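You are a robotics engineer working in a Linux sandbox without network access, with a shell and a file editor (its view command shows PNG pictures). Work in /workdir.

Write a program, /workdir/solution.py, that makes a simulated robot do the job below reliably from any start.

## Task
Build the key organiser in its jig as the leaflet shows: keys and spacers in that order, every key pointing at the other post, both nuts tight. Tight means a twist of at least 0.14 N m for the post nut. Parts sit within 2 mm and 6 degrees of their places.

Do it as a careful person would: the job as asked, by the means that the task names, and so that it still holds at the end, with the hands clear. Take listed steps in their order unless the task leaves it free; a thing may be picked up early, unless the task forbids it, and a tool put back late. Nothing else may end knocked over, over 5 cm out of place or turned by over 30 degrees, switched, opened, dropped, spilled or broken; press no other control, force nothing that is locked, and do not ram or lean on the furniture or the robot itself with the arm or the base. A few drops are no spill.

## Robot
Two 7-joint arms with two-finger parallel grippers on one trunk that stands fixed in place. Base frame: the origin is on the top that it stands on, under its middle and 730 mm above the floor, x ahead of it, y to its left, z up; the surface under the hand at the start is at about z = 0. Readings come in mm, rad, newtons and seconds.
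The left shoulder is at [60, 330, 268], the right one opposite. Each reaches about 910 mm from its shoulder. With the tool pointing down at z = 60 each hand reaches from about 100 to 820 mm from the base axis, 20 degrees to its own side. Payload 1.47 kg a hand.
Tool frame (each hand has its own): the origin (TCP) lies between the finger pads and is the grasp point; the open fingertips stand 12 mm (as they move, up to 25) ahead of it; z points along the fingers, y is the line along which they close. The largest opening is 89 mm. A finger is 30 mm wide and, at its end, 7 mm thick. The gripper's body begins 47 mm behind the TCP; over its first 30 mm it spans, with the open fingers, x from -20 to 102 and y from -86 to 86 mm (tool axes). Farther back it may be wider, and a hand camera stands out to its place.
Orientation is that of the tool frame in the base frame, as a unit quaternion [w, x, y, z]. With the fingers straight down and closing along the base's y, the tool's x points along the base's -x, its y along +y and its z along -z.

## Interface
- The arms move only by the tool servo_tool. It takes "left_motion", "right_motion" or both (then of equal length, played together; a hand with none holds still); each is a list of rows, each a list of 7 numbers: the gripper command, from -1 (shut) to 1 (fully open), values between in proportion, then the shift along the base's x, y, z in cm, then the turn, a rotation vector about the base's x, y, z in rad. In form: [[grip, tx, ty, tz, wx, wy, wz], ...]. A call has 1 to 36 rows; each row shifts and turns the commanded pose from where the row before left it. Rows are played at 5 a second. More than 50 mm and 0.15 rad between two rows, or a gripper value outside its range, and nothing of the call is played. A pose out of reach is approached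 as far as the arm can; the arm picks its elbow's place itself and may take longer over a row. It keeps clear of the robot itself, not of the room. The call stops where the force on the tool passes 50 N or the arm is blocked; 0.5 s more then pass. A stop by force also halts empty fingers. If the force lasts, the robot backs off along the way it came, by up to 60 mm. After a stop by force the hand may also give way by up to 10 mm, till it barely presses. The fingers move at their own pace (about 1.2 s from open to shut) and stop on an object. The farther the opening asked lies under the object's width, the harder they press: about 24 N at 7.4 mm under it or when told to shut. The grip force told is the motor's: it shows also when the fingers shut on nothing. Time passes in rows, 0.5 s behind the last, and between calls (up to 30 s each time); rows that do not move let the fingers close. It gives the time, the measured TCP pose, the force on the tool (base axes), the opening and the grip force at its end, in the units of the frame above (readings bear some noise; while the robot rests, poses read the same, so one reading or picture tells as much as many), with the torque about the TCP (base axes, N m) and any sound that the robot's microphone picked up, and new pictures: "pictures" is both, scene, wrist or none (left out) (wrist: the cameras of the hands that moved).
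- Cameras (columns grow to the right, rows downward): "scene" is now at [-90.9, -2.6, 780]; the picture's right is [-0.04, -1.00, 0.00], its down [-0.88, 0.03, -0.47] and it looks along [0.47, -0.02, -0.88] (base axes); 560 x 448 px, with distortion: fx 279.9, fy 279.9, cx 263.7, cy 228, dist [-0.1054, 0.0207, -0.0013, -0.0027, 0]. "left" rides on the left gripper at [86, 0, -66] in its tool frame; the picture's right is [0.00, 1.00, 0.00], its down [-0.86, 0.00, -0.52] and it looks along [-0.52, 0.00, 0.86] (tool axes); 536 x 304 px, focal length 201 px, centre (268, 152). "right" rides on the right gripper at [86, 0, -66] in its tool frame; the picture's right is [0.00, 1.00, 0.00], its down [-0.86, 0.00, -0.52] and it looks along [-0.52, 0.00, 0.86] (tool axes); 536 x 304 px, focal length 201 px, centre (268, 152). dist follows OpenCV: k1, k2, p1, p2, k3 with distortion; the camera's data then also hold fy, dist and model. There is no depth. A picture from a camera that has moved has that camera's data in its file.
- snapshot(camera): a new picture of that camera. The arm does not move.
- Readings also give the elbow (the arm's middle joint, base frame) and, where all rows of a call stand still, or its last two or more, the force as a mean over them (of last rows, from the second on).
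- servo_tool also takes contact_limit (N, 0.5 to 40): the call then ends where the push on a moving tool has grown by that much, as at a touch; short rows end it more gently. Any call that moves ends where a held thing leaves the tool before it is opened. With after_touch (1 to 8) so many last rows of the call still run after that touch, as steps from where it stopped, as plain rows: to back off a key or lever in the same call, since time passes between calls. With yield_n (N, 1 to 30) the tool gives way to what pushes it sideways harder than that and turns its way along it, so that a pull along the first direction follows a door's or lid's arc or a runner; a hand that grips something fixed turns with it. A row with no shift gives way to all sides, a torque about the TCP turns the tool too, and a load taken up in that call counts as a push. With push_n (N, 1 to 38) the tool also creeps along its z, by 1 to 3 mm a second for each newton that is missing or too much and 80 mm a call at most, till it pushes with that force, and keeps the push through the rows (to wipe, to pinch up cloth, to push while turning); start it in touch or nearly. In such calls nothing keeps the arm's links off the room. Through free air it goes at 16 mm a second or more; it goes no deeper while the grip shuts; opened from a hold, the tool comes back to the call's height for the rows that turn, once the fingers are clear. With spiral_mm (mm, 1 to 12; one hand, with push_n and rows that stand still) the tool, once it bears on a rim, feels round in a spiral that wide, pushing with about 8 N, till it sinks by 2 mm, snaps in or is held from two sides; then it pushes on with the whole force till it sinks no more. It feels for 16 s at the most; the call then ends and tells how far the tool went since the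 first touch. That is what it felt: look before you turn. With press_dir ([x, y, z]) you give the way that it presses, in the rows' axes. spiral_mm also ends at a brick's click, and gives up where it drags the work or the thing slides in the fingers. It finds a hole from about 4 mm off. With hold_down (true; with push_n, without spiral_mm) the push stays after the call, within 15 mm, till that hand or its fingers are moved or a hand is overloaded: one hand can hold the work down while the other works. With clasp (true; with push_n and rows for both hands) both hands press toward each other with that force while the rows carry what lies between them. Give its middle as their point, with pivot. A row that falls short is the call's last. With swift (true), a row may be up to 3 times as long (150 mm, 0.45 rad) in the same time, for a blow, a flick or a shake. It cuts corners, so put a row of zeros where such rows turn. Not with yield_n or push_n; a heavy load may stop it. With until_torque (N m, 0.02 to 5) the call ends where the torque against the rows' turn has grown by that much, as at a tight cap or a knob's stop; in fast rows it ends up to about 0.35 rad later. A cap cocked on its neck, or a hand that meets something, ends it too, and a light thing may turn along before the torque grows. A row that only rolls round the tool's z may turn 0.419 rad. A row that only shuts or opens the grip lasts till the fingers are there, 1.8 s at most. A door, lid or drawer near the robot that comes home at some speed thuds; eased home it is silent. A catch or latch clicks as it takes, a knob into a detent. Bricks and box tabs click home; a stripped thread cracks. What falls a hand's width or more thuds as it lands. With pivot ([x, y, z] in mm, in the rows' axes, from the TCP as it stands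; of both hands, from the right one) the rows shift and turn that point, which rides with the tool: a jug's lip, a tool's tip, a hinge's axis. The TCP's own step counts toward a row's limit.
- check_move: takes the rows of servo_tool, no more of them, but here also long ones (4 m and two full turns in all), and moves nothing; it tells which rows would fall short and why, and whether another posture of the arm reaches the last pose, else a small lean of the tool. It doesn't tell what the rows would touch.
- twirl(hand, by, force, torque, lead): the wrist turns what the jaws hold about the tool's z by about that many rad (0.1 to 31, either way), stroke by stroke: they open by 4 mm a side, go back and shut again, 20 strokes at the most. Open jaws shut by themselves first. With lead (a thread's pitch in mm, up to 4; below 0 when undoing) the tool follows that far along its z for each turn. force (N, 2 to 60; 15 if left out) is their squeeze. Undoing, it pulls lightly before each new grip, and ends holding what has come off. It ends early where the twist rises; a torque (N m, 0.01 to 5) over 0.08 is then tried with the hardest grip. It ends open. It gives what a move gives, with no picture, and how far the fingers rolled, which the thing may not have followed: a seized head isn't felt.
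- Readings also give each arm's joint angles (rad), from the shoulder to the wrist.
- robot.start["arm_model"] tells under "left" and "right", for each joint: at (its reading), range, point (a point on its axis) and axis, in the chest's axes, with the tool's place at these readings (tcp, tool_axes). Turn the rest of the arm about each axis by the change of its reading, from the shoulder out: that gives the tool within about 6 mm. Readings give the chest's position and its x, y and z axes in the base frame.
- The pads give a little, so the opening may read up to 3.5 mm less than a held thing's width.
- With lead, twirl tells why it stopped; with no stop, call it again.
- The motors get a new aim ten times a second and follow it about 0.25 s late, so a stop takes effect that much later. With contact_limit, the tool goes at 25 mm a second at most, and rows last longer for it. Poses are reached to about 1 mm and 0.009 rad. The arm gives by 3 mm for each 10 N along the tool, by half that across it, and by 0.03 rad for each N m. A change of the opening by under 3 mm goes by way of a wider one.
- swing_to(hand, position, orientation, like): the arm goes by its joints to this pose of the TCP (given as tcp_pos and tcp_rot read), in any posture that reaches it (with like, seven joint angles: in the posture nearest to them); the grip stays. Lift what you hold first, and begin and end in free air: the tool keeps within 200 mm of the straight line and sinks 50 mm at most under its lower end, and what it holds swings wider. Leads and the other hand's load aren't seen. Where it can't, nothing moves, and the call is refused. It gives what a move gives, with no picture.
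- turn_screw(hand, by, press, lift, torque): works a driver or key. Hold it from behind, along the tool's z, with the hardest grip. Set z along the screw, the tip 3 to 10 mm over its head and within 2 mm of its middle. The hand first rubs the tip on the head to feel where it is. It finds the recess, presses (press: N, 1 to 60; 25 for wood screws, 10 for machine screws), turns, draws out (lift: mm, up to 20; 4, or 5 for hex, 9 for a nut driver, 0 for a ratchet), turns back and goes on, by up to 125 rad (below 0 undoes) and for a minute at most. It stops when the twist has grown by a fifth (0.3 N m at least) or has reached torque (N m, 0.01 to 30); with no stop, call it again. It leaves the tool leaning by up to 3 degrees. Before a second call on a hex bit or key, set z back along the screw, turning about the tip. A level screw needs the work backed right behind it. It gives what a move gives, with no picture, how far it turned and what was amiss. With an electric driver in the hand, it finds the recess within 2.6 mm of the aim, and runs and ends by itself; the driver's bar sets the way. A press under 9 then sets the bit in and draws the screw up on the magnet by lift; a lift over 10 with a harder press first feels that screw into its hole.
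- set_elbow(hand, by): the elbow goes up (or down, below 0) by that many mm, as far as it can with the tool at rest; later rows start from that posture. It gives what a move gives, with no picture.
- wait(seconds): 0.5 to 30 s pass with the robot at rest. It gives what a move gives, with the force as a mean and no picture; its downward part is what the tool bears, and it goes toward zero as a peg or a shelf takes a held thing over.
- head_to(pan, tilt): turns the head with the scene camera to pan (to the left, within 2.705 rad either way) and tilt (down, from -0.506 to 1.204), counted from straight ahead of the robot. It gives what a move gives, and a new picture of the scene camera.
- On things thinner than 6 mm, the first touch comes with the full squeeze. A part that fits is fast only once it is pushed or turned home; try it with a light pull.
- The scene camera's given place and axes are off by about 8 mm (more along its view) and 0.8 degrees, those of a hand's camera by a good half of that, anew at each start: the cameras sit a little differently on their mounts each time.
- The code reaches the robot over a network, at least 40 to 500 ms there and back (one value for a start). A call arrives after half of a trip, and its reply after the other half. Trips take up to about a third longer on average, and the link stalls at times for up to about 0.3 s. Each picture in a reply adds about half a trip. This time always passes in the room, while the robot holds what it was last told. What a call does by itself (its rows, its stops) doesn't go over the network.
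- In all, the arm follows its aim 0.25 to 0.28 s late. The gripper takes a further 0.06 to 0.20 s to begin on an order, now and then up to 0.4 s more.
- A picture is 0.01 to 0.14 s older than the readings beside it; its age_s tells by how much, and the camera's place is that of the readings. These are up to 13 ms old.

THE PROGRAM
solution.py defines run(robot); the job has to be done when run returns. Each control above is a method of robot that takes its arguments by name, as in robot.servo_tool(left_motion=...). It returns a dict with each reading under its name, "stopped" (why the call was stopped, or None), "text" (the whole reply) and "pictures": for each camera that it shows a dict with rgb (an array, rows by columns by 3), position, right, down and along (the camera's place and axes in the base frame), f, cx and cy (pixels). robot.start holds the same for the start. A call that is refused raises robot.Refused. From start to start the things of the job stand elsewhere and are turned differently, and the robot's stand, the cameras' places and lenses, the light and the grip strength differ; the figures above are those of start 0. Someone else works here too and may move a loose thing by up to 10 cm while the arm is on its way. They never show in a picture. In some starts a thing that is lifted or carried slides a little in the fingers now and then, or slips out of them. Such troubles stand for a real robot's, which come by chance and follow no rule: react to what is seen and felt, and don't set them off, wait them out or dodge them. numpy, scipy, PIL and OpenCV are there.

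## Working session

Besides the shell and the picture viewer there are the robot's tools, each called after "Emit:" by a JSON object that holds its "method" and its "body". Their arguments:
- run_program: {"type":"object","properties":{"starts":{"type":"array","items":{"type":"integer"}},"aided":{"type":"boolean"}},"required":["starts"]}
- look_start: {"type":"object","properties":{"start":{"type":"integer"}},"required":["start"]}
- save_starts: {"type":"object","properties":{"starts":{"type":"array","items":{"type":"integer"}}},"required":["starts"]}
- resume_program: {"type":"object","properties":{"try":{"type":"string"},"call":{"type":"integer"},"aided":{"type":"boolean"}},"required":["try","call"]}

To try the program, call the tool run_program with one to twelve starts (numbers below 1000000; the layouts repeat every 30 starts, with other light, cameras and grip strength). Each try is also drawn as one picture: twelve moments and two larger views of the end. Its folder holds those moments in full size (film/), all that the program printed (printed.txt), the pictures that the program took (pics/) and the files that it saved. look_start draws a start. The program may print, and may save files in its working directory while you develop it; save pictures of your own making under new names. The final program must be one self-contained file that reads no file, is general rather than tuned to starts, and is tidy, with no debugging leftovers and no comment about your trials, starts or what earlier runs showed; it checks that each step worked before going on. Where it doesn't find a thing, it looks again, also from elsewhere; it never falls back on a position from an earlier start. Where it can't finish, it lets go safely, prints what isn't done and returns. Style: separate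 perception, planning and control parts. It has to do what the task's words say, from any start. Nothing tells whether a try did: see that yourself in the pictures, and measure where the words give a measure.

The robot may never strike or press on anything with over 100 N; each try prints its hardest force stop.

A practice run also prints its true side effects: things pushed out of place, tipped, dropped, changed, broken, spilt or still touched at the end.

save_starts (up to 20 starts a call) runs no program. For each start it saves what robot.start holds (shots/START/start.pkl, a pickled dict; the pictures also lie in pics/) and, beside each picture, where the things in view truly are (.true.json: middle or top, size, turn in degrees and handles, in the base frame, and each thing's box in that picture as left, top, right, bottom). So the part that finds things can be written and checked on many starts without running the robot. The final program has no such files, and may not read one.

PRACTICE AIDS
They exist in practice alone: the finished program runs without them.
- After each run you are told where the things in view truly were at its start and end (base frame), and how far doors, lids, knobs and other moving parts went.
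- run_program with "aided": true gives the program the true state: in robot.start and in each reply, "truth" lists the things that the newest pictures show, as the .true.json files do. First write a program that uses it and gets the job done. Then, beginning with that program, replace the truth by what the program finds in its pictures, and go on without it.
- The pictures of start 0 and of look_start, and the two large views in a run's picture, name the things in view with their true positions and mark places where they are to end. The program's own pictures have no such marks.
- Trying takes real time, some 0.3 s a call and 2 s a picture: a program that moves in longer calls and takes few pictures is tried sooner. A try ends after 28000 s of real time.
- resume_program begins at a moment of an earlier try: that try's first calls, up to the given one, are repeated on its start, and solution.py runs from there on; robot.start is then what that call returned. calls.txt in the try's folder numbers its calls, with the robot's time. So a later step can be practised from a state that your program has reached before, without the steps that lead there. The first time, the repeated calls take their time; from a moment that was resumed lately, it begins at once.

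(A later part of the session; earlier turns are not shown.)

```bash
cd /workdir; cat runs/010*/printed.txt | cut -c1-400
```

```text
  in after 9 pressed 0 at [ 0.16  0.36 -1.7 ]
   | time: 466.0 | tcp_pos: [345.2, 14.7, 94.9] | tcp_rot: [0.0, 0.707, 0.707, -0.001] | force: [-0.2, 0.2, 1.0] | ft_torque: [0.06, 0.0, 0.03] | grip_width: 19.3 | stopped in row 3 (right hand): the force on the tool changed by as much as was asked; the commanded pose now lies on the row's line, as far along as the tool got
   | time: 474.3 | tcp_pos: [344.7, 13.9, 94.6] | tcp_rot: [0.001, 0.708, -0.706, 0.001] | force: [0.0, 0.2, 0.2] | ft_torque: [-0.01, -0.01, -0.03] | grip_width: 28.9 | fingers rolled: 3.142 | strokes: 2
   | time: 534.2 | tcp_pos: [344.1, 14.2, 92.3] | tcp_rot: [0.007, -0.57, 0.822, -0.004] | force: [-0.5, 0.0, -1.3] | ft_torque: [0.01, 0.03, -0.02] | grip_width: 28.9 | fingers rolled: 16.057 | strokes: 6
   | time: 603.7 | tcp_pos: [343.8, 14.4, 89.6] | tcp_rot: [0.003, -0.636, 0.772, -0.009] | force: [0.2, -0.1, -0.2] | ft_torque: [0.0, 0.01, 0.0] | grip_width: 28.9 | fingers rolled: 18.675 | strokes: 7
[([344.0, 14.0, 68.0], -28.0), ([345.0, 29.0, 51.0], -91.0)]
0 0.08 19.0 8.1 [([345.0, 14.0, 68.0], -28.0), ([345.0, 29.0, 52.0], -91.0)] None []
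1 0.05 19.0 8.0 [([345.0, 14.0, 68.0], -28.0), ([345.0, 29.0, 52.0], -91.0)] None []
2 0.04 19.0 8.0 [([345.0, 14.0, 68.0], -28.0), ([345.0, 29.0, 52.0], -91.0)] None []
3 0.02 19.0 8.0 [([345.0, 14.0, 68.0], -28.0), ([345.0, 29.0, 52.0], -91.0)] None []
4 0.07 19.0 8.0 [([345.0, 14.0, 68.0], -28.0), ([345.0, 29.0, 52.0], -91.0)] None []
5 0.03 19.0 8.0 [([345.0, 14.0, 68.0], -28.0), ([345.0, 29.0, 52.0], -91.0)] None []
6 0.05 19.0 8.0 [([345.0, 14.0, 68.0], -28.0), ([345.0, 29.0, 52.0], -91.0)] None []
7 0.06 19.0 8.0 [([345.0, 14.0, 68.0], -28.0), ([345.0, 29.0, 52.0], -91.0)] None []
8 0.02 19.0 8.0 [([345.0, 14.0, 68.0], -28.0), ([345.0, 29.0, 52.0], -91.0)] None []
9 0.06 19.0 8.0 [([345.0, 14.0, 68.0], -28.0), ([345.0, 29.0, 52.0], -91.0)] None []
10 0.04 19.0 8.0 [([345.0, 14.0, 68.0], -28.0), ([345.0, 29.0, 52.0], -91.0)] None []
11 0.03 19.0 8.0 [([345.0, 14.0, 68.0], -28.0), ([345.0, 29.0, 52.0], -91.0)] None []
12 0.05 19.0 8.0 [([345.0, 14.0, 68.0], -28.0), ([345.0, 29.0, 52.0], -91.0)] None []
13 0.0 19.0 8.0 [([345.0, 14.0, 68.0], -28.0), ([345.0, 29.0, 52.0], -91.0)] None []
14 0.04 19.0 8.0 [([345.0, 14.0, 68.0], -28.0), ([345.0, 29.0, 52.0], -91.0)] None []
15 0.03 19.0 8.0 [([345.0, 14.0, 68.0], -28.0), ([345.0, 29.0, 52.0], -91.0)] None []
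16 0.07 19.0 8.0 [([345.0, 14.0, 68.0], -28.0), ([345.0, 29.0, 52.0], -91.0)] None []
17 0.04 19.0 8.0 [([345.0, 14.0, 68.0], -28.0), ([345.0, 29.0, 52.0], -91.0)] None []
18 0.04 19.0 8.0 [([345.0, 14.0, 68.0], -28.0), ([345.0, 29.0, 52.0], -91.0)] None []
19 0.03 19.0 8.0 [([345.0, 14.0, 68.0], -28.0), ([345.0, 29.0, 52.0], -91.0)] None []
20 0.04 19.0 8.0 [([345.0, 14.0, 68.0], -28.0), ([345.0, 29.0, 52.0], -90.0)] None []
21 0.03 19.0 8.0 [([345.0, 14.0, 68.0], -28.0), ([345.0, 29.0, 52.0], -90.0)] None []
22 0.02 19.0 8.0 [([345.0, 14.0, 68.0], -28.0), ([345.0, 29.0, 52.0], -90.0)] None []
23 0.03 19.0 8.0 [([345.0, 14.0, 68.0], -28.0), ([345.0, 29.0, 52.0], -90.0)] None []
24 0.05 19.0 8.0 [([345.0, 14.0, 68.0], -28.0), ([345.0, 29.0, 52.0], -90.0)] None []
25 -0.01 19.0 8.0 [([345.0, 14.0, 68.0], -28.0), ([345.0, 29.0, 52.0], -90.0)] None []
26 0.03 19.0 8.0 [([345.0, 14.0, 68.0], -28.0), ([345.0, 29.0, 52.0], -90.0)] None []
27 0.02 19.0 8.0 [([345.0, 14.0, 68.0], -28.0), ([345.0, 29.0, 52.0], -90.0)] None []
28 -0.04 19.0 8.0 [([345.0, 14.0, 68.0], -28.0), ([345.0, 29.0, 52.0], -90.0)] None []
29 -0.01 19.0 8.0 [([345.0, 14.0, 68.0], -28.0), ([345.0, 29.0, 52.0], -90.0)] None []
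30 0.01 19.0 8.0 [([345.0, 14.0, 68.0], -28.0), ([345.0, 29.0, 52.0], -90.0)] None []
31 0.01 19.0 8.0 [([345.0, 14.0, 68.0], -28.0), ([345.0, 29.0, 52.0], -90.0)] None []
32 0.02 19.0 8.0 [([345.0, 14.0, 68.0], -28.0), ([345.0, 29.0, 52.0], -90.0)] None []
33 0.01 19.0 8.0 [([345.0, 14.0, 68.0], -28.0), ([345.0, 29.0, 52.0], -90.0)] None []
   | time: 659.0 | tcp_pos: [343.8, 14.0, 89.6] | tcp_rot: [0.002, -0.07, 0.998, -0.005] | force: [1.5, 3.4, -1.1] | ft_torque: [0.12, 0.02, 0.01] | grip_width: 19.0
```

```bash
cd /workdir; ls -la --time-style=full-iso runs/ | cut -c30-; ls -la --time-style=full-iso runs/010_start0 runs/008_start0 | cut -c30-; sed -n '1p;333,352p' runs/010_start0/calls.txt | tr '\n' ';'; ls -la --time-style=full-iso dev | cut -c30-
```

```text
6 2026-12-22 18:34:22.558468041 +0000 .
6 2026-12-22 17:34:06.610630429 +0000 ..
6 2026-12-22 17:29:31.454642786 +0000 002_start1
6 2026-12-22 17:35:48.314625862 +0000 004_start0
6 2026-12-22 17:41:19.234611001 +0000 005_start0
6 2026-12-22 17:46:01.318598333 +0000 006_start0
6 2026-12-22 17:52:10.038581774 +0000 007_start0
6 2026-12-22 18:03:44.666550579 +0000 008_start0
6 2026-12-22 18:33:26.558470556 +0000 009_start0
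6 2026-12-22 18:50:12.889320442 +0000 010_start0


 4096 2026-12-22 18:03:44.666550579 +0000 .
 4096 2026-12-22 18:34:22.558468041 +0000 ..
 7475 1970-01-01 00:00:00.000000000 +0000 calls.txt
 4096 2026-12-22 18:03:44.642550580 +0000 film
62186 1970-01-01 00:00:00.000000000 +0000 film.png
 4096 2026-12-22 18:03:19.030551730 +0000 pics
44776 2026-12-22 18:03:19.066551729 +0000 pics.pkl
 5156 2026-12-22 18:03:15.798551875 +0000 printed.txt
 4805 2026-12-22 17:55:26.385366378 +0000 solution.py



096 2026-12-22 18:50:12.889320442 +0000 .
096 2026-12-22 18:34:22.558468041 +0000 ..
679 1970-01-01 00:00:00.000000000 +0000 calls.txt
096 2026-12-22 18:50:12.873320443 +0000 film
167 1970-01-01 00:00:00.000000000 +0000 film.png
096 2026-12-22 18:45:48.427109027 +0000 pics
536 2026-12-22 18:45:48.443283453 +0000 pics.pkl
131 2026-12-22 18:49:05.133323485 +0000 printed.txt
919 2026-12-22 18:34:22.562088065 +0000 solution.py
1 1.9 s servo_tool;333 451.6 s servo_tool;334 452.8 s servo_tool;335 453.8 s servo_tool;336 455.2 s servo_tool;337 456.2 s servo_tool;338 457.3 s servo_tool;339 458.3 s servo_tool;340 459.3 s servo_tool;341 460.4 s servo_tool;342 461.4 s servo_tool;343 462.4 s servo_tool;344 463.4 s servo_tool;345 464.4 s servo_tool;346 466.0 s servo_tool;347 474.3 s twirl;348 534.2 s twirl;349 603.7 s twirl;350 607.5 s servo_tool;351 608.5 s servo_tool;352 610.3 s servo_tool;
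4096 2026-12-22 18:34:15.054468378 +0000 .
4096 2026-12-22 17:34:06.610630429 +0000 ..
1978 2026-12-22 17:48:05.858428159 +0000 ba.py
1773 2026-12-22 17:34:06.606630430 +0000 base.py
1499 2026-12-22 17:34:06.610630429 +0000 e1.py
1357 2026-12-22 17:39:10.658616775 +0000 e2.py
2057 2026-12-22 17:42:18.206608352 +0000 e3.py
1571 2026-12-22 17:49:28.986589007 +0000 e4.py
1266 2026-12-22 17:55:04.798573926 +0000 e5.py
1766 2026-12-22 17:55:04.794573926 +0000 e5lib.py
 894 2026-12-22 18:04:32.626548425 +0000 e6.py
1380 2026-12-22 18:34:15.058775684 +0000 e7.py
 844 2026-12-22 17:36:11.366624827 +0000 mont.py
5354 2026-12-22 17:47:16.014594978 +0000 p6.pkl
9610 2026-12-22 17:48:13.526592395 +0000 p6b.pkl
2960 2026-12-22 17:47:12.602595131 +0000 vis.py
```

View /workdir/runs/010_start0/film.png

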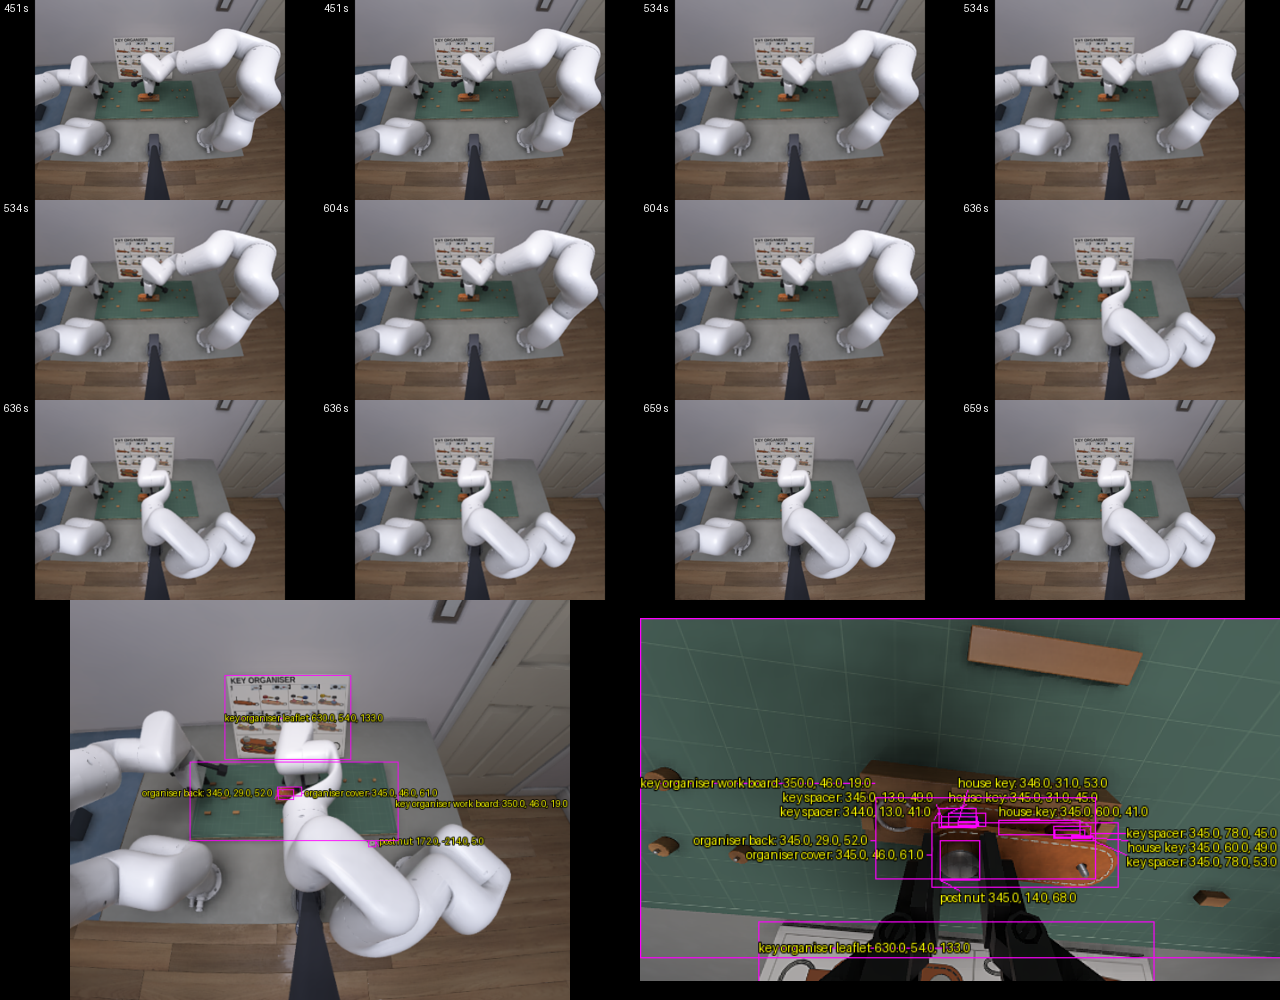

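```bash
cd /workdir; cat > dev/d1.py <<'E'
import numpy as np, pickle
from scipy.spatial.transform import Rotation
DOWN = np.diag([-1.0, 1.0, -1.0])
CAM_P = np.array([86.,0,-66])
def rot(axis,a): return Rotation.from_euler(axis,a,degrees=True).as_matrix()
def tool_axes(yaw,pitch): return rot('z',yaw)@rot('y',pitch)@DOWN
def q2R(q): return Rotation.from_quat([q[1],q[2],q[3],q[0]]).as_matrix()
class Hand:
    def __init__(s,robot,side):
        s.robot,s.side=robot,side; s.yaw=s.pitch=0.; s.grip=1.; s.read(robot.start); s.aim=s.pos.copy()
    def read(s,r):
        s.r=r; s.pos=np.array(r[s.side+'_tcp_pos'],float); s.axes=q2R(r[s.side+'_tcp_rot'])
    def count(s,p,yaw,pitch): return max(1,int(np.ceil(max(np.linalg.norm(p-s.aim)/45,np.radians(np.hypot(yaw-s.yaw,pitch-s.pitch))/.14))))
    def rows(s,p,yaw,pitch,n):
        Rs=[tool_axes(s.yaw+(yaw-s.yaw)*t,s.pitch+(pitch-s.pitch)*t) for t in np.linspace(0,1,n+1)]
        return [[s.grip,*map(float,(p-s.aim)/n/10),*map(float,Rotation.from_matrix(b@a.T).as_rotvec())] for a,b in zip(Rs,Rs[1:])]
PICS=[]
def move(goals,tag=None,pictures='wrist'):
    n=max(h.count(*g) for h,g in goals.items())
    k={h.side+'_motion':h.rows(*g,n)+[[h.grip,0,0,0,0,0,0]]*(1 if tag else 0) for h,g in goals.items()}
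    if tag: k['pictures']=pictures
    r=next(iter(goals)).robot.servo_tool(**k)
    for h,g in goals.items():
        h.read(r); h.aim,h.yaw,h.pitch=np.array(g[0],float),g[1],g[2]
        e=np.linalg.norm(h.pos-h.aim); a=Rotation.from_matrix(h.axes@tool_axes(h.yaw,h.pitch).T).magnitude()
        if e>6 or a>.03 or r['stopped']: print(tag,h.side,'off',round(e),round(a,2),r['stopped'],[l for l in r['text'].split('\n') if 'reach' in l])
    if tag:
        for c,p in r['pictures'].items():
            d=dict(p); d.update(tag=tag,side=c,truth=r['truth'])
            if c!='scene': d['tcp']=(np.array(r[c+'_tcp_pos']),q2R(r[c+'_tcp_rot'])); d['q']=r[c+'_joint angles']
            PICS.append(d)
    return r
def cam(c,yaw,pitch): return (np.array(c,float)-tool_axes(yaw,pitch)@CAM_P,yaw,pitch)
def find(tr,name): return [t for t in tr if t['name']==name]
def run(robot):
    tr=robot.start['truth']; L,R=Hand(robot,'left'),Hand(robot,'right')
    B=np.array(find(tr,'key organiser work board')[0]['centre']); B[2]=15
    move({L:cam(B+[0,200,230],0,31),R:cam(B+[-40,-200,230],0,31)},'survey')
    move({L:cam(B+[-130,200,230],0,31),R:cam(B+[-170,-200,230],0,31)},'front')
    for yaw,pitch,z in ((50,0,115),(100,-15,115),(170,10,115)):
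        move({L:(B+[0,210,z],yaw,pitch),R:(B+[0,-210,z],-yaw,pitch)},'cal')
    move({L:(B+[-5,0,90],180,0),R:(B+[0,-330,150],-90,0)},'jig')
    move({L:(B+[-5,0,90],90,0)},'jig')
    move({L:(B+[-5,0,90],0,0)},'jig')
    lf=np.array(find(tr,'key organiser leaflet')[0]['centre'])
    move({L:cam(lf+[-215,0,235],0,-25)},'leaflet')
    move({L:(B+[0,330,150],90,0)})
    move({R:(B+[-5,0,90],-90,0)},'jig')
    move({R:(B+[-5,0,90],0,0)},'jig')
    for t in find(R.r['truth'],'post nut') if len(find(tr,'post nut'))<2 else find(tr,'post nut'):
        c=np.array(t['centre'])
        move({R:cam(c+[0,0,170],0,31)},'nut')
        move({R:cam(c+[50,70,150],0,38)},'nut')
        move({R:cam(c+[90,-20,150],0,50)},'nut')
    pickle.dump(PICS,open('pics.pkl','wb'))
E
cp dev/d1.py solution.py
```

```text
(no output)
```

Emit:
{"method": "run_program", "body": {"starts": [2,13,25,26], "aided": true}}

```text
start 2: the program ran to its end; ended at 44 s after 18 calls; force stops 0; side effects: none; picture: runs/011_start2/film.png
truly, at the start (base frame, mm): house key middle [410.0, 328.0, 25.0], turned -90.0 degrees; key spacer middle [410.0, -144.0, 25.0], turned -90.0 degrees; house key middle [290.0, 228.0, 25.0], turned -90.0 degrees; key spacer middle [410.0, -199.0, 25.0], turned -90.0 degrees; house key middle [410.0, 228.0, 25.0], turned -90.0 degrees; key spacer middle [410.0, -254.0, 25.0], turned -90.0 degrees; house key middle [290.0, 328.0, 25.0], turned -90.0 degrees; key spacer middle [350.0, -171.0, 25.0], turned -90.0 degrees; house key middle [350.0, 278.0, 25.0], turned -90.0 degrees; key spacer middle [350.0, -226.0, 25.0], turned -90.0 degrees; organiser cover middle [255.0, 46.0, 25.0], turned -90.0 degrees; post nut middle [160.0, -153.0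, 5.0], turned -165.0 degrees; post nut middle [194.0, -224.0, 10.0], turned 90.0 degrees; organiser back middle [345.0, 29.0, 52.0], turned -90.0 degrees; key organiser work board middle [350.0, 46.0, 19.0], turned -90.0 degrees; key organiser leaflet middle [625.0, 8.0, 133.0], turned -89.0 degrees
truly, at the end (base frame, mm): house key middle [410.0, 328.0, 25.0], turned -90.0 degrees; key spacer middle [410.0, -144.0, 25.0], turned -90.0 degrees; house key middle [290.0, 228.0, 25.0], turned -90.0 degrees; key spacer middle [410.0, -199.0, 25.0], turned -90.0 degrees; house key middle [410.0, 228.0, 25.0], turned -90.0 degrees; house key middle [290.0, 328.0, 25.0], turned -90.0 degrees; key spacer middle [350.0, -171.0, 25.0], turned -90.0 degrees; house key middle [350.0, 278.0, 25.0], turned -90.0 degrees; organiser cover middle [255.0, 46.0, 25.0], turned -90.0 degrees; post nut middle [160.0, -153.0, 5.0], turned -165.0 degrees; post nut middle [194.0, -224.0, 10.0], turned 90.0 degrees; organiser back middle [345.0, 29.0, 52.0], turned -90.0 degrees; key organiser work board middle [350.0, 46.0, 19.0], turned -90.0 degrees; key organiser leaflet middle [625.0, 8.0, 133.0], turned -89.0 degrees

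start 13: the program ran to its end; ended at 49 s after 18 calls; force stops 0; side effects: none; picture: runs/011_start13/film.png
truly, at the start (base frame, mm): house key middle [410.0, 328.0, 25.0], turned -90.0 degrees; key spacer middle [410.0, -144.0, 25.0], turned -90.0 degrees; house key middle [290.0, 228.0, 25.0], turned -90.0 degrees; key spacer middle [410.0, -199.0, 25.0], turned -90.0 degrees; house key middle [410.0, 228.0, 25.0], turned -90.0 degrees; key spacer middle [410.0, -254.0, 25.0], turned -90.0 degrees; house key middle [290.0, 328.0, 25.0], turned -90.0 degrees; key spacer middle [350.0, -171.0, 25.0], turned -90.0 degrees; house key middle [350.0, 278.0, 25.0], turned -90.0 degrees; key spacer middle [350.0, -226.0, 25.0], turned -90.0 degrees; organiser cover middle [255.0, 46.0, 25.0], turned -90.0 degrees; post nut middle [245.0, -129.0, 20.0], turned -103.0 degrees; post nut middle [187.0, -228.0, 10.0], turned 89.0 degrees; key organiser leaflet middle [625.0, 65.0, 133.0], turned -91.0 degrees; organiser back middle [345.0, 29.0, 52.0], turned -90.0 degrees; key organiser work board middle [350.0, 46.0, 19.0], turned -90.0 degrees
truly, at the end (base frame, mm): house key middle [410.0, 328.0, 25.0], turned -90.0 degrees; key spacer middle [410.0, -144.0, 25.0], turned -90.0 degrees; house key middle [290.0, 228.0, 25.0], turned -90.0 degrees; key spacer middle [410.0, -199.0, 25.0], turned -90.0 degrees; house key middle [410.0, 228.0, 25.0], turned -90.0 degrees; house key middle [290.0, 328.0, 25.0], turned -90.0 degrees; key spacer middle [350.0, -171.0, 25.0], turned -90.0 degrees; house key middle [350.0, 278.0, 25.0], turned -90.0 degrees; organiser cover middle [255.0, 46.0, 25.0], turned -90.0 degrees; post nut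 middle [245.0, -129.0, 20.0], turned -103.0 degrees; post nut middle [187.0, -228.0, 10.0], turned 89.0 degrees; organiser back middle [345.0, 29.0, 52.0], turned -90.0 degrees; key organiser work board middle [350.0, 46.0, 19.0], turned -90.0 degrees; key organiser leaflet middle [625.0, 65.0, 133.0], turned -91.0 degrees

start 25: the program ran to its end; ended at 43 s after 18 calls; force stops 0; side effects: none; picture: runs/011_start25/film.png
truly, at the start (base frame, mm): house key middle [410.0, 228.0, 25.0], turned -90.0 degrees; key spacer middle [410.0, -244.0, 25.0], turned -90.0 degrees; house key middle [290.0, 128.0, 25.0], turned -90.0 degrees; key spacer middle [410.0, -299.0, 25.0], turned -90.0 degrees; house key middle [410.0, 128.0, 25.0], turned -90.0 degrees; key spacer middle [410.0, -354.0, 25.0], turned -90.0 degrees; house key middle [290.0, 228.0, 25.0], turned -90.0 degrees; key spacer middle [350.0, -271.0, 25.0], turned -90.0 degrees; house key middle [350.0, 178.0, 25.0], turned -90.0 degrees; key spacer middle [350.0, -326.0, 25.0], turned -90.0 degrees; organiser cover middle [255.0, -54.0, 25.0], turned -90.0 degrees; post nut middle [236.0, -250.0, 20.0], turned -66.0 degrees; post nut middle [167.0, -292.0, 5.0], turned 67.0 degrees; organiser back middle [345.0, -71.0, 52.0], turned -90.0 degrees; key organiser work board middle [350.0, -54.0, 19.0], turned -90.0 degrees; key organiser leaflet middle [631.0, -80.0, 133.0], turned -92.0 degrees
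truly, at the end (base frame, mm): house key middle [410.0, 228.0, 25.0], turned -90.0 degrees; key spacer middle [410.0, -244.0, 25.0], turned -90.0 degrees; house key middle [290.0, 128.0, 25.0], turned -90.0 degrees; house key middle [410.0, 128.0, 25.0], turned -90.0 degrees; house key middle [290.0, 228.0, 25.0], turned -90.0 degrees; house key middle [350.0, 178.0, 25.0], turned -90.0 degrees; organiser cover middle [255.0, -54.0, 25.0], turned -90.0 degrees; post nut middle [236.0, -250.0, 20.0], turned -66.0 degrees; post nut middle [167.0, -292.0, 5.0], turned 67.0 degrees; organiser back middle [345.0, -71.0, 52.0], turned -90.0 degrees; key organiser work board middle [350.0, -54.0, 19.0], turned -90.0 degrees; key organiser leaflet middle [631.0, -80.0, 133.0], turned -92.0 degrees

start 26: the program ran to its end; ended at 32 s after 15 calls; force stops 0; side effects: none; picture: runs/011_start26/film.png
truly, at the start (base frame, mm): house key middle [410.0, 178.0, 25.0], turned -90.0 degrees; key spacer middle [410.0, -294.0, 25.0], turned -90.0 degrees; house key middle [290.0, 78.0, 25.0], turned -90.0 degrees; key spacer middle [410.0, -349.0, 25.0], turned -90.0 degrees; house key middle [410.0, 78.0, 25.0], turned -90.0 degrees; key spacer middle [410.0, -404.0, 25.0], turned -90.0 degrees; house key middle [290.0, 178.0, 25.0], turned -90.0 degrees; key spacer middle [350.0, -321.0, 25.0], turned -90.0 degrees; house key middle [350.0, 128.0, 25.0], turned -90.0 degrees; key spacer middle [350.0, -376.0, 25.0], turned -90.0 degrees; organiser cover middle [255.0, -104.0, 25.0], turned -90.0 degrees; post nut middle [213.0, -294.0, 20.0], turned 12.0 degrees; key organiser leaflet middle [633.0, -139.0, 133.0], turned -88.0 degrees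; organiser back middle [345.0, -121.0, 52.0], turned -90.0 degrees; key organiser work board middle [350.0, -104.0, 19.0], turned -90.0 degrees
truly, at the end (base frame, mm): house key middle [410.0, 178.0, 25.0], turned -90.0 degrees; house key middle [290.0, 78.0, 25.0], turned -90.0 degrees; house key middle [410.0, 78.0, 25.0], turned -90.0 degrees; house key middle [290.0, 178.0, 25.0], turned -90.0 degrees; key spacer middle [350.0, -321.0, 25.0], turned -90.0 degrees; house key middle [350.0, 128.0, 25.0], turned -90.0 degrees; key spacer middle [350.0, -376.0, 25.0], turned -90.0 degrees; organiser cover middle [255.0, -104.0, 25.0], turned -90.0 degrees; post nut middle [213.0, -294.0, 20.0], turned 12.0 degrees; post nut middle [252.0, -397.0, 20.0], turned -11.0 degrees; organiser back middle [345.0, -121.0, 52.0], turned -90.0 degrees; key organiser work board middle [350.0, -104.0, 19.0], turned -90.0 degrees; key organiser leaflet middle [633.0, -139.0, 133.0], turned -88.0 degrees
cal left off 1 0.78 None ['right hand out of reach, approached as far as the arm can: row 1 (row 1: joint 2, 7 at its end (1 is at the shoulder); short by 1.0 mm and 0.052 rad)']
cal right off 1 0.84 None ['right hand out of reach, approached as far as the arm can: row 1 (row 1: joint 2, 7 at its end (1 is at the shoulder); short by 1.0 mm and 0.052 rad)']
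cal left off 1 1.85 None ['right hand out of reach, approached as far as the arm can: row 1 (row 1: joint 2, 7 at its end (1 is at the shoulder); short by 1.0 mm and 0.122 rad)']
cal right off 1 2.03 None ['right hand out of reach, approached as far as the arm can: row 1 (row 1: joint 2, 7 at its end (1 is at the shoulder); short by 1.0 mm and 0.122 rad)']
jig left off 2 1.85 None []
jig right off 2 2.02 None []
jig left off 1 1.85 None []
jig left off 1 0.33 None ['left hand out of reach, approached as far as the arm can: row 1 (row 1: the arm would meet the other arm; short by 1.0 mm and 0.122 rad)']
leaflet left off 2 0.33 None []
None left off 2 0.32 None []
jig right off 1 2.02 None []
jig right off 2 2.02 None []
nut right off 4 2.02 None []
nut right off 2 2.02 None []
nut right off 3 2.02 None []
```

```bash
cd /workdir; ls -la --time-style=full-iso runs/01[1-4]*/{solution.py,pics.pkl} | cut -c30-; cat runs/01[1-4]*/printed.txt | cut -c1-300
```

```text
6551 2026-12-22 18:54:12.889309664 +0000 runs/011_start13/pics.pkl
3219 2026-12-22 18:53:35.359725866 +0000 runs/011_start13/solution.py
6551 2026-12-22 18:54:10.453309773 +0000 runs/011_start2/pics.pkl
3219 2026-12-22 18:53:35.237154316 +0000 runs/011_start2/solution.py
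6398 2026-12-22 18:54:09.785309803 +0000 runs/011_start25/pics.pkl
3219 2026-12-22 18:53:35.132047545 +0000 runs/011_start25/solution.py
0845 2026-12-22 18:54:05.393310001 +0000 runs/011_start26/pics.pkl
3219 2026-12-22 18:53:35.292731355 +0000 runs/011_start26/solution.py
cal left off 1 0.78 None ['right hand out of reach, approached as far as the arm can: row 1 (row 1: joint 2, 7 at its end (1 is at the shoulder); short by 1.0 mm and 0.052 rad)']
cal right off 1 0.84 None ['right hand out of reach, approached as far as the arm can: row 1 (row 1: joint 2, 7 at its end (1 is at the shoulder); short by 1.0 mm and 0.052 rad)']
cal left off 1 1.85 None ['right hand out of reach, approached as far as the arm can: row 1 (row 1: joint 2, 7 at its end (1 is at the shoulder); short by 1.0 mm and 0.122 rad)']
cal right off 1 2.03 None ['right hand out of reach, approached as far as the arm can: row 1 (row 1: joint 2, 7 at its end (1 is at the shoulder); short by 1.0 mm and 0.122 rad)']
jig left off 2 1.85 None []
jig right off 2 2.02 None []
jig left off 1 1.85 None []
jig left off 1 0.33 None ['left hand out of reach, approached as far as the arm can: row 1 (row 1: the arm would meet the other arm; short by 1.0 mm and 0.122 rad)']
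leaflet left off 2 0.33 None []
None left off 2 0.32 None []
jig right off 1 2.02 None []
jig right off 2 2.02 None []
nut right off 4 2.02 None []
nut right off 2 2.02 None []
nut right off 3 2.02 None []
```

```bash
cd /workdir; ls; ls dev runs; cat dev/e5lib.py; cat dev/vis.py
```

```text
dev
pics
runs
shots
solution.py
start0
view
dev:
ba.py
base.py
d1.py
e1.py
e2.py
e3.py
e4.py
e5.py
e5lib.py
e6.py
e7.py
mont.py
p6.pkl
p6b.pkl
vis.py

runs:
002_start1
004_start0
005_start0
006_start0
007_start0
008_start0
009_start0
010_start0
011_start13
011_start2
011_start25
011_start26
def st(A,tag=''):
    p,R=A.meas(); r=A.last; s=A.side
    print(tag,'p',p,'err',np.round(p-A.p,1),'F',r[s+'_force'],'T',r[s+'_ft_torque'],'w',r[s+'_grip_width'],r[s+'_finger_force'],(r['stopped'] or '')[:60],r.get('sound',''))
def settle(A,p,tol=0.35,n=8):
    p=np.array(p,float); A.go(p)
    for i in range(n):
        e=p-A.meas()[0]
        if np.linalg.norm(e[:2])<tol and abs(e[2])<0.7: break
        A.go(A.p+0.6*e)
    return i
pics=[]
def shot(A,**k):
    r=A.go(pictures='wrist'); d=dict(r['pictures'][A.side]); d['tcp']=A.meas(); d['side']=A.side; d.update(k); pics.append(d)
    pickle.dump(pics,open('pics.pkl','wb'))
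def insert(A,h,P,depth=2.0,verbose=False,n=60):
    A.go(P-A.R@h+[0,0,8]); A.go(P-A.R@h+[0,0,2.5],step=2)
    pressed=0
    for i in range(n):
        p,R=A.meas(); cur=p+R@h; gap=cur[2]-P[2]; f=A.last[A.side+'_force'][2]
        k=max(0,pressed-3); off=0.45*np.sqrt(k)*np.array([np.cos(2.4*k),np.sin(2.4*k)])
        e=P[:2]+off-cur[:2]
        if verbose: print('    ',i,np.round(cur-P,2),A.last[A.side+'_force'],round(A.p[2]-p[2],1))
        if gap<-depth: print('  in after',i,'pressed',pressed,'at',np.round(cur-P,2)); return True
        if f>2.5: pressed+=1; d=[*(0.7*e),0.4 if f>6 else 0]
        elif np.linalg.norm(e)>0.6 and gap>-0.8: d=[*(0.6*e),-0.15]
        else: d=[*(0.3*e),-0.7]
        A.go(A.p+d)
    print('  NOT IN'); return False
def pick(A,c,R,w,z):
    A.go([A.p[0],A.p[1],max(A.p[2],110)])
    A.go([c[0],c[1],110],R,w=w+12); A.go([c[0],c[1],z+10]); settle(A,[c[0],c[1],z],0.5)
    A.go(w=0); st(A,'shut'); p,Rm=A.meas()
    A.go([c[0],c[1],110]); shot(A)
    return p,Rm
def put(A,w,z):
    A.go([A.p[0],A.p[1],z],step=3,contact_limit=6); st(A,'  down')
    A.go(w=w+7); A.go(A.p+[0,0,110-A.p[2]]); shot(A)
import numpy as np, cv2
from scipy.spatial.transform import Rotation as Rot
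from scipy import ndimage as ndi
from scipy.optimize import least_squares
def camR(p):
    M=np.stack([p['right'],p['down'],p['along']],1).astype(float)
    u,_,v=np.linalg.svd(M); return u@v
def proj(X,c,R,p):
    Y=(X-c)@R
    return np.stack([p['f']*Y[...,0]/Y[...,2]+p['cx'],p['f']*Y[...,1]/Y[...,2]+p['cy']],-1),Y[...,2]
def samp(im,uv):
    return cv2.remap(im,uv[...,0].astype(np.float32),uv[...,1].astype(np.float32),cv2.INTER_CUBIC,borderMode=cv2.BORDER_CONSTANT)
def ortho(p,c,R,x0,x1,y0,y1,z,res):
    xs=np.arange(x1,x0,-res); ys=np.arange(y1,y0,-res)
    X=np.stack([*np.meshgrid(xs,ys,indexing='ij'),np.full((len(xs),len(ys)),z)],-1)
    uv,d=proj(X,c,R,p); uv[d<1]=-100
    return samp(p['rgb'],uv)
def green(rgb):
    f=cv2.GaussianBlur(rgb.astype(np.float32),(0,0),1.0)
    return (f[...,1]>1.15*f[...,0])&(f[...,1]>1.02*f[...,2])&(f[...,1]>25)
def grid_pts(step=4.):
    P=[];D=[]
    for x in np.arange(-125,126,25.):
        for y in np.arange(-330,331,step):
            if abs((y+12.5)%25-12.5)>3: P.append((x,y,0));D.append((0,1,0))
    for y in np.arange(-325,326,25.):
        for x in np.arange(-132,133,step):
            if abs((x+12.5)%25-12.5)>3: P.append((x,y,0));D.append((1,0,0))
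    return np.array(P,float),np.array(D,float)
GP,GD=grid_pts()
def grid_meas(p,c,R,B,rng,off=0.0):
    g=np.log(p['rgb'].astype(np.float32).mean(2)+5)
    m=ndi.binary_erosion(green(p['rgb']),iterations=2)
    X=GP+B
    uv,d=proj(X,c,R,p); uv2,_=proj(X+GD,c,R,p)
    N=np.cross(GD,[0,0,1]); uv3,_=proj(X+N,c,R,p)
    t=uv2-uv; t/=np.linalg.norm(t,axis=1)[:,None]; n=np.stack([-t[:,1],t[:,0]],1)
    sc=np.abs(((uv3-uv)*n).sum(1))
    H,W=g.shape
    ok=(d>20)&(uv[:,0]>8)&(uv[:,0]<W-8)&(uv[:,1]>8)&(uv[:,1]<H-8)&(sc>0.55)
    X,uv,t,n,sc=X[ok],uv[ok],t[ok],n[ok],sc[ok]
    ok=m[uv[:,1].round().astype(int),uv[:,0].round().astype(int)]
    X,uv,t,n,sc=X[ok],uv[ok],t[ok],n[ok],sc[ok]
    s=np.arange(-rng-2,rng+2.01,0.25)
    prof=np.mean([samp(g,uv[:,None]+s[None,:,None]*n[:,None]+a*t[:,None]+off) for a in (-2,-1,0,1,2)],0)
    prof=ndi.gaussian_filter1d(prof,2,axis=1)
    r=prof[:,8:-8]-np.maximum(prof[:,:-16],prof[:,16:])*0.3-0.35*(prof[:,:-16]+prof[:,16:])
    r2=prof[:,8:-8]-0.5*(prof[:,:-16]+prof[:,16:])
    k=np.clip(r.argmax(1),2,r.shape[1]-3); i=np.arange(len(k))
    a,b,cc=r2[i,k-2],r2[i,k],r2[i,k+2]
    dd=s[8:-8][k]+0.5*np.clip(0.5*(a-cc)/np.minimum(a-2*b+cc,-1e-6),-1,1)
    ok=(r[i,k]>0.015)&(np.abs(dd)<rng-0.3)
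    return X[ok],(uv+dd[:,None]*n)[ok],n[ok]
def grid_fit(p,c,R,B,rngs=(7,4,2,1.5)):
    for rng in rngs:
        X,u,n=grid_meas(p,c,R,B,rng)
        def res(v): return ((proj(X,c+v[:3],Rot.from_rotvec(v[3:]*0.01).as_matrix()@R,p)[0]-u)*n).sum(1)
        s=least_squares(res,np.zeros(6),loss='cauchy',f_scale=rng/5)
        c=c+s.x[:3]; R=Rot.from_rotvec(s.x[3:]*0.01).as_matrix()@R
    return c,R,len(X),np.median(np.abs(res(s.x)))
```

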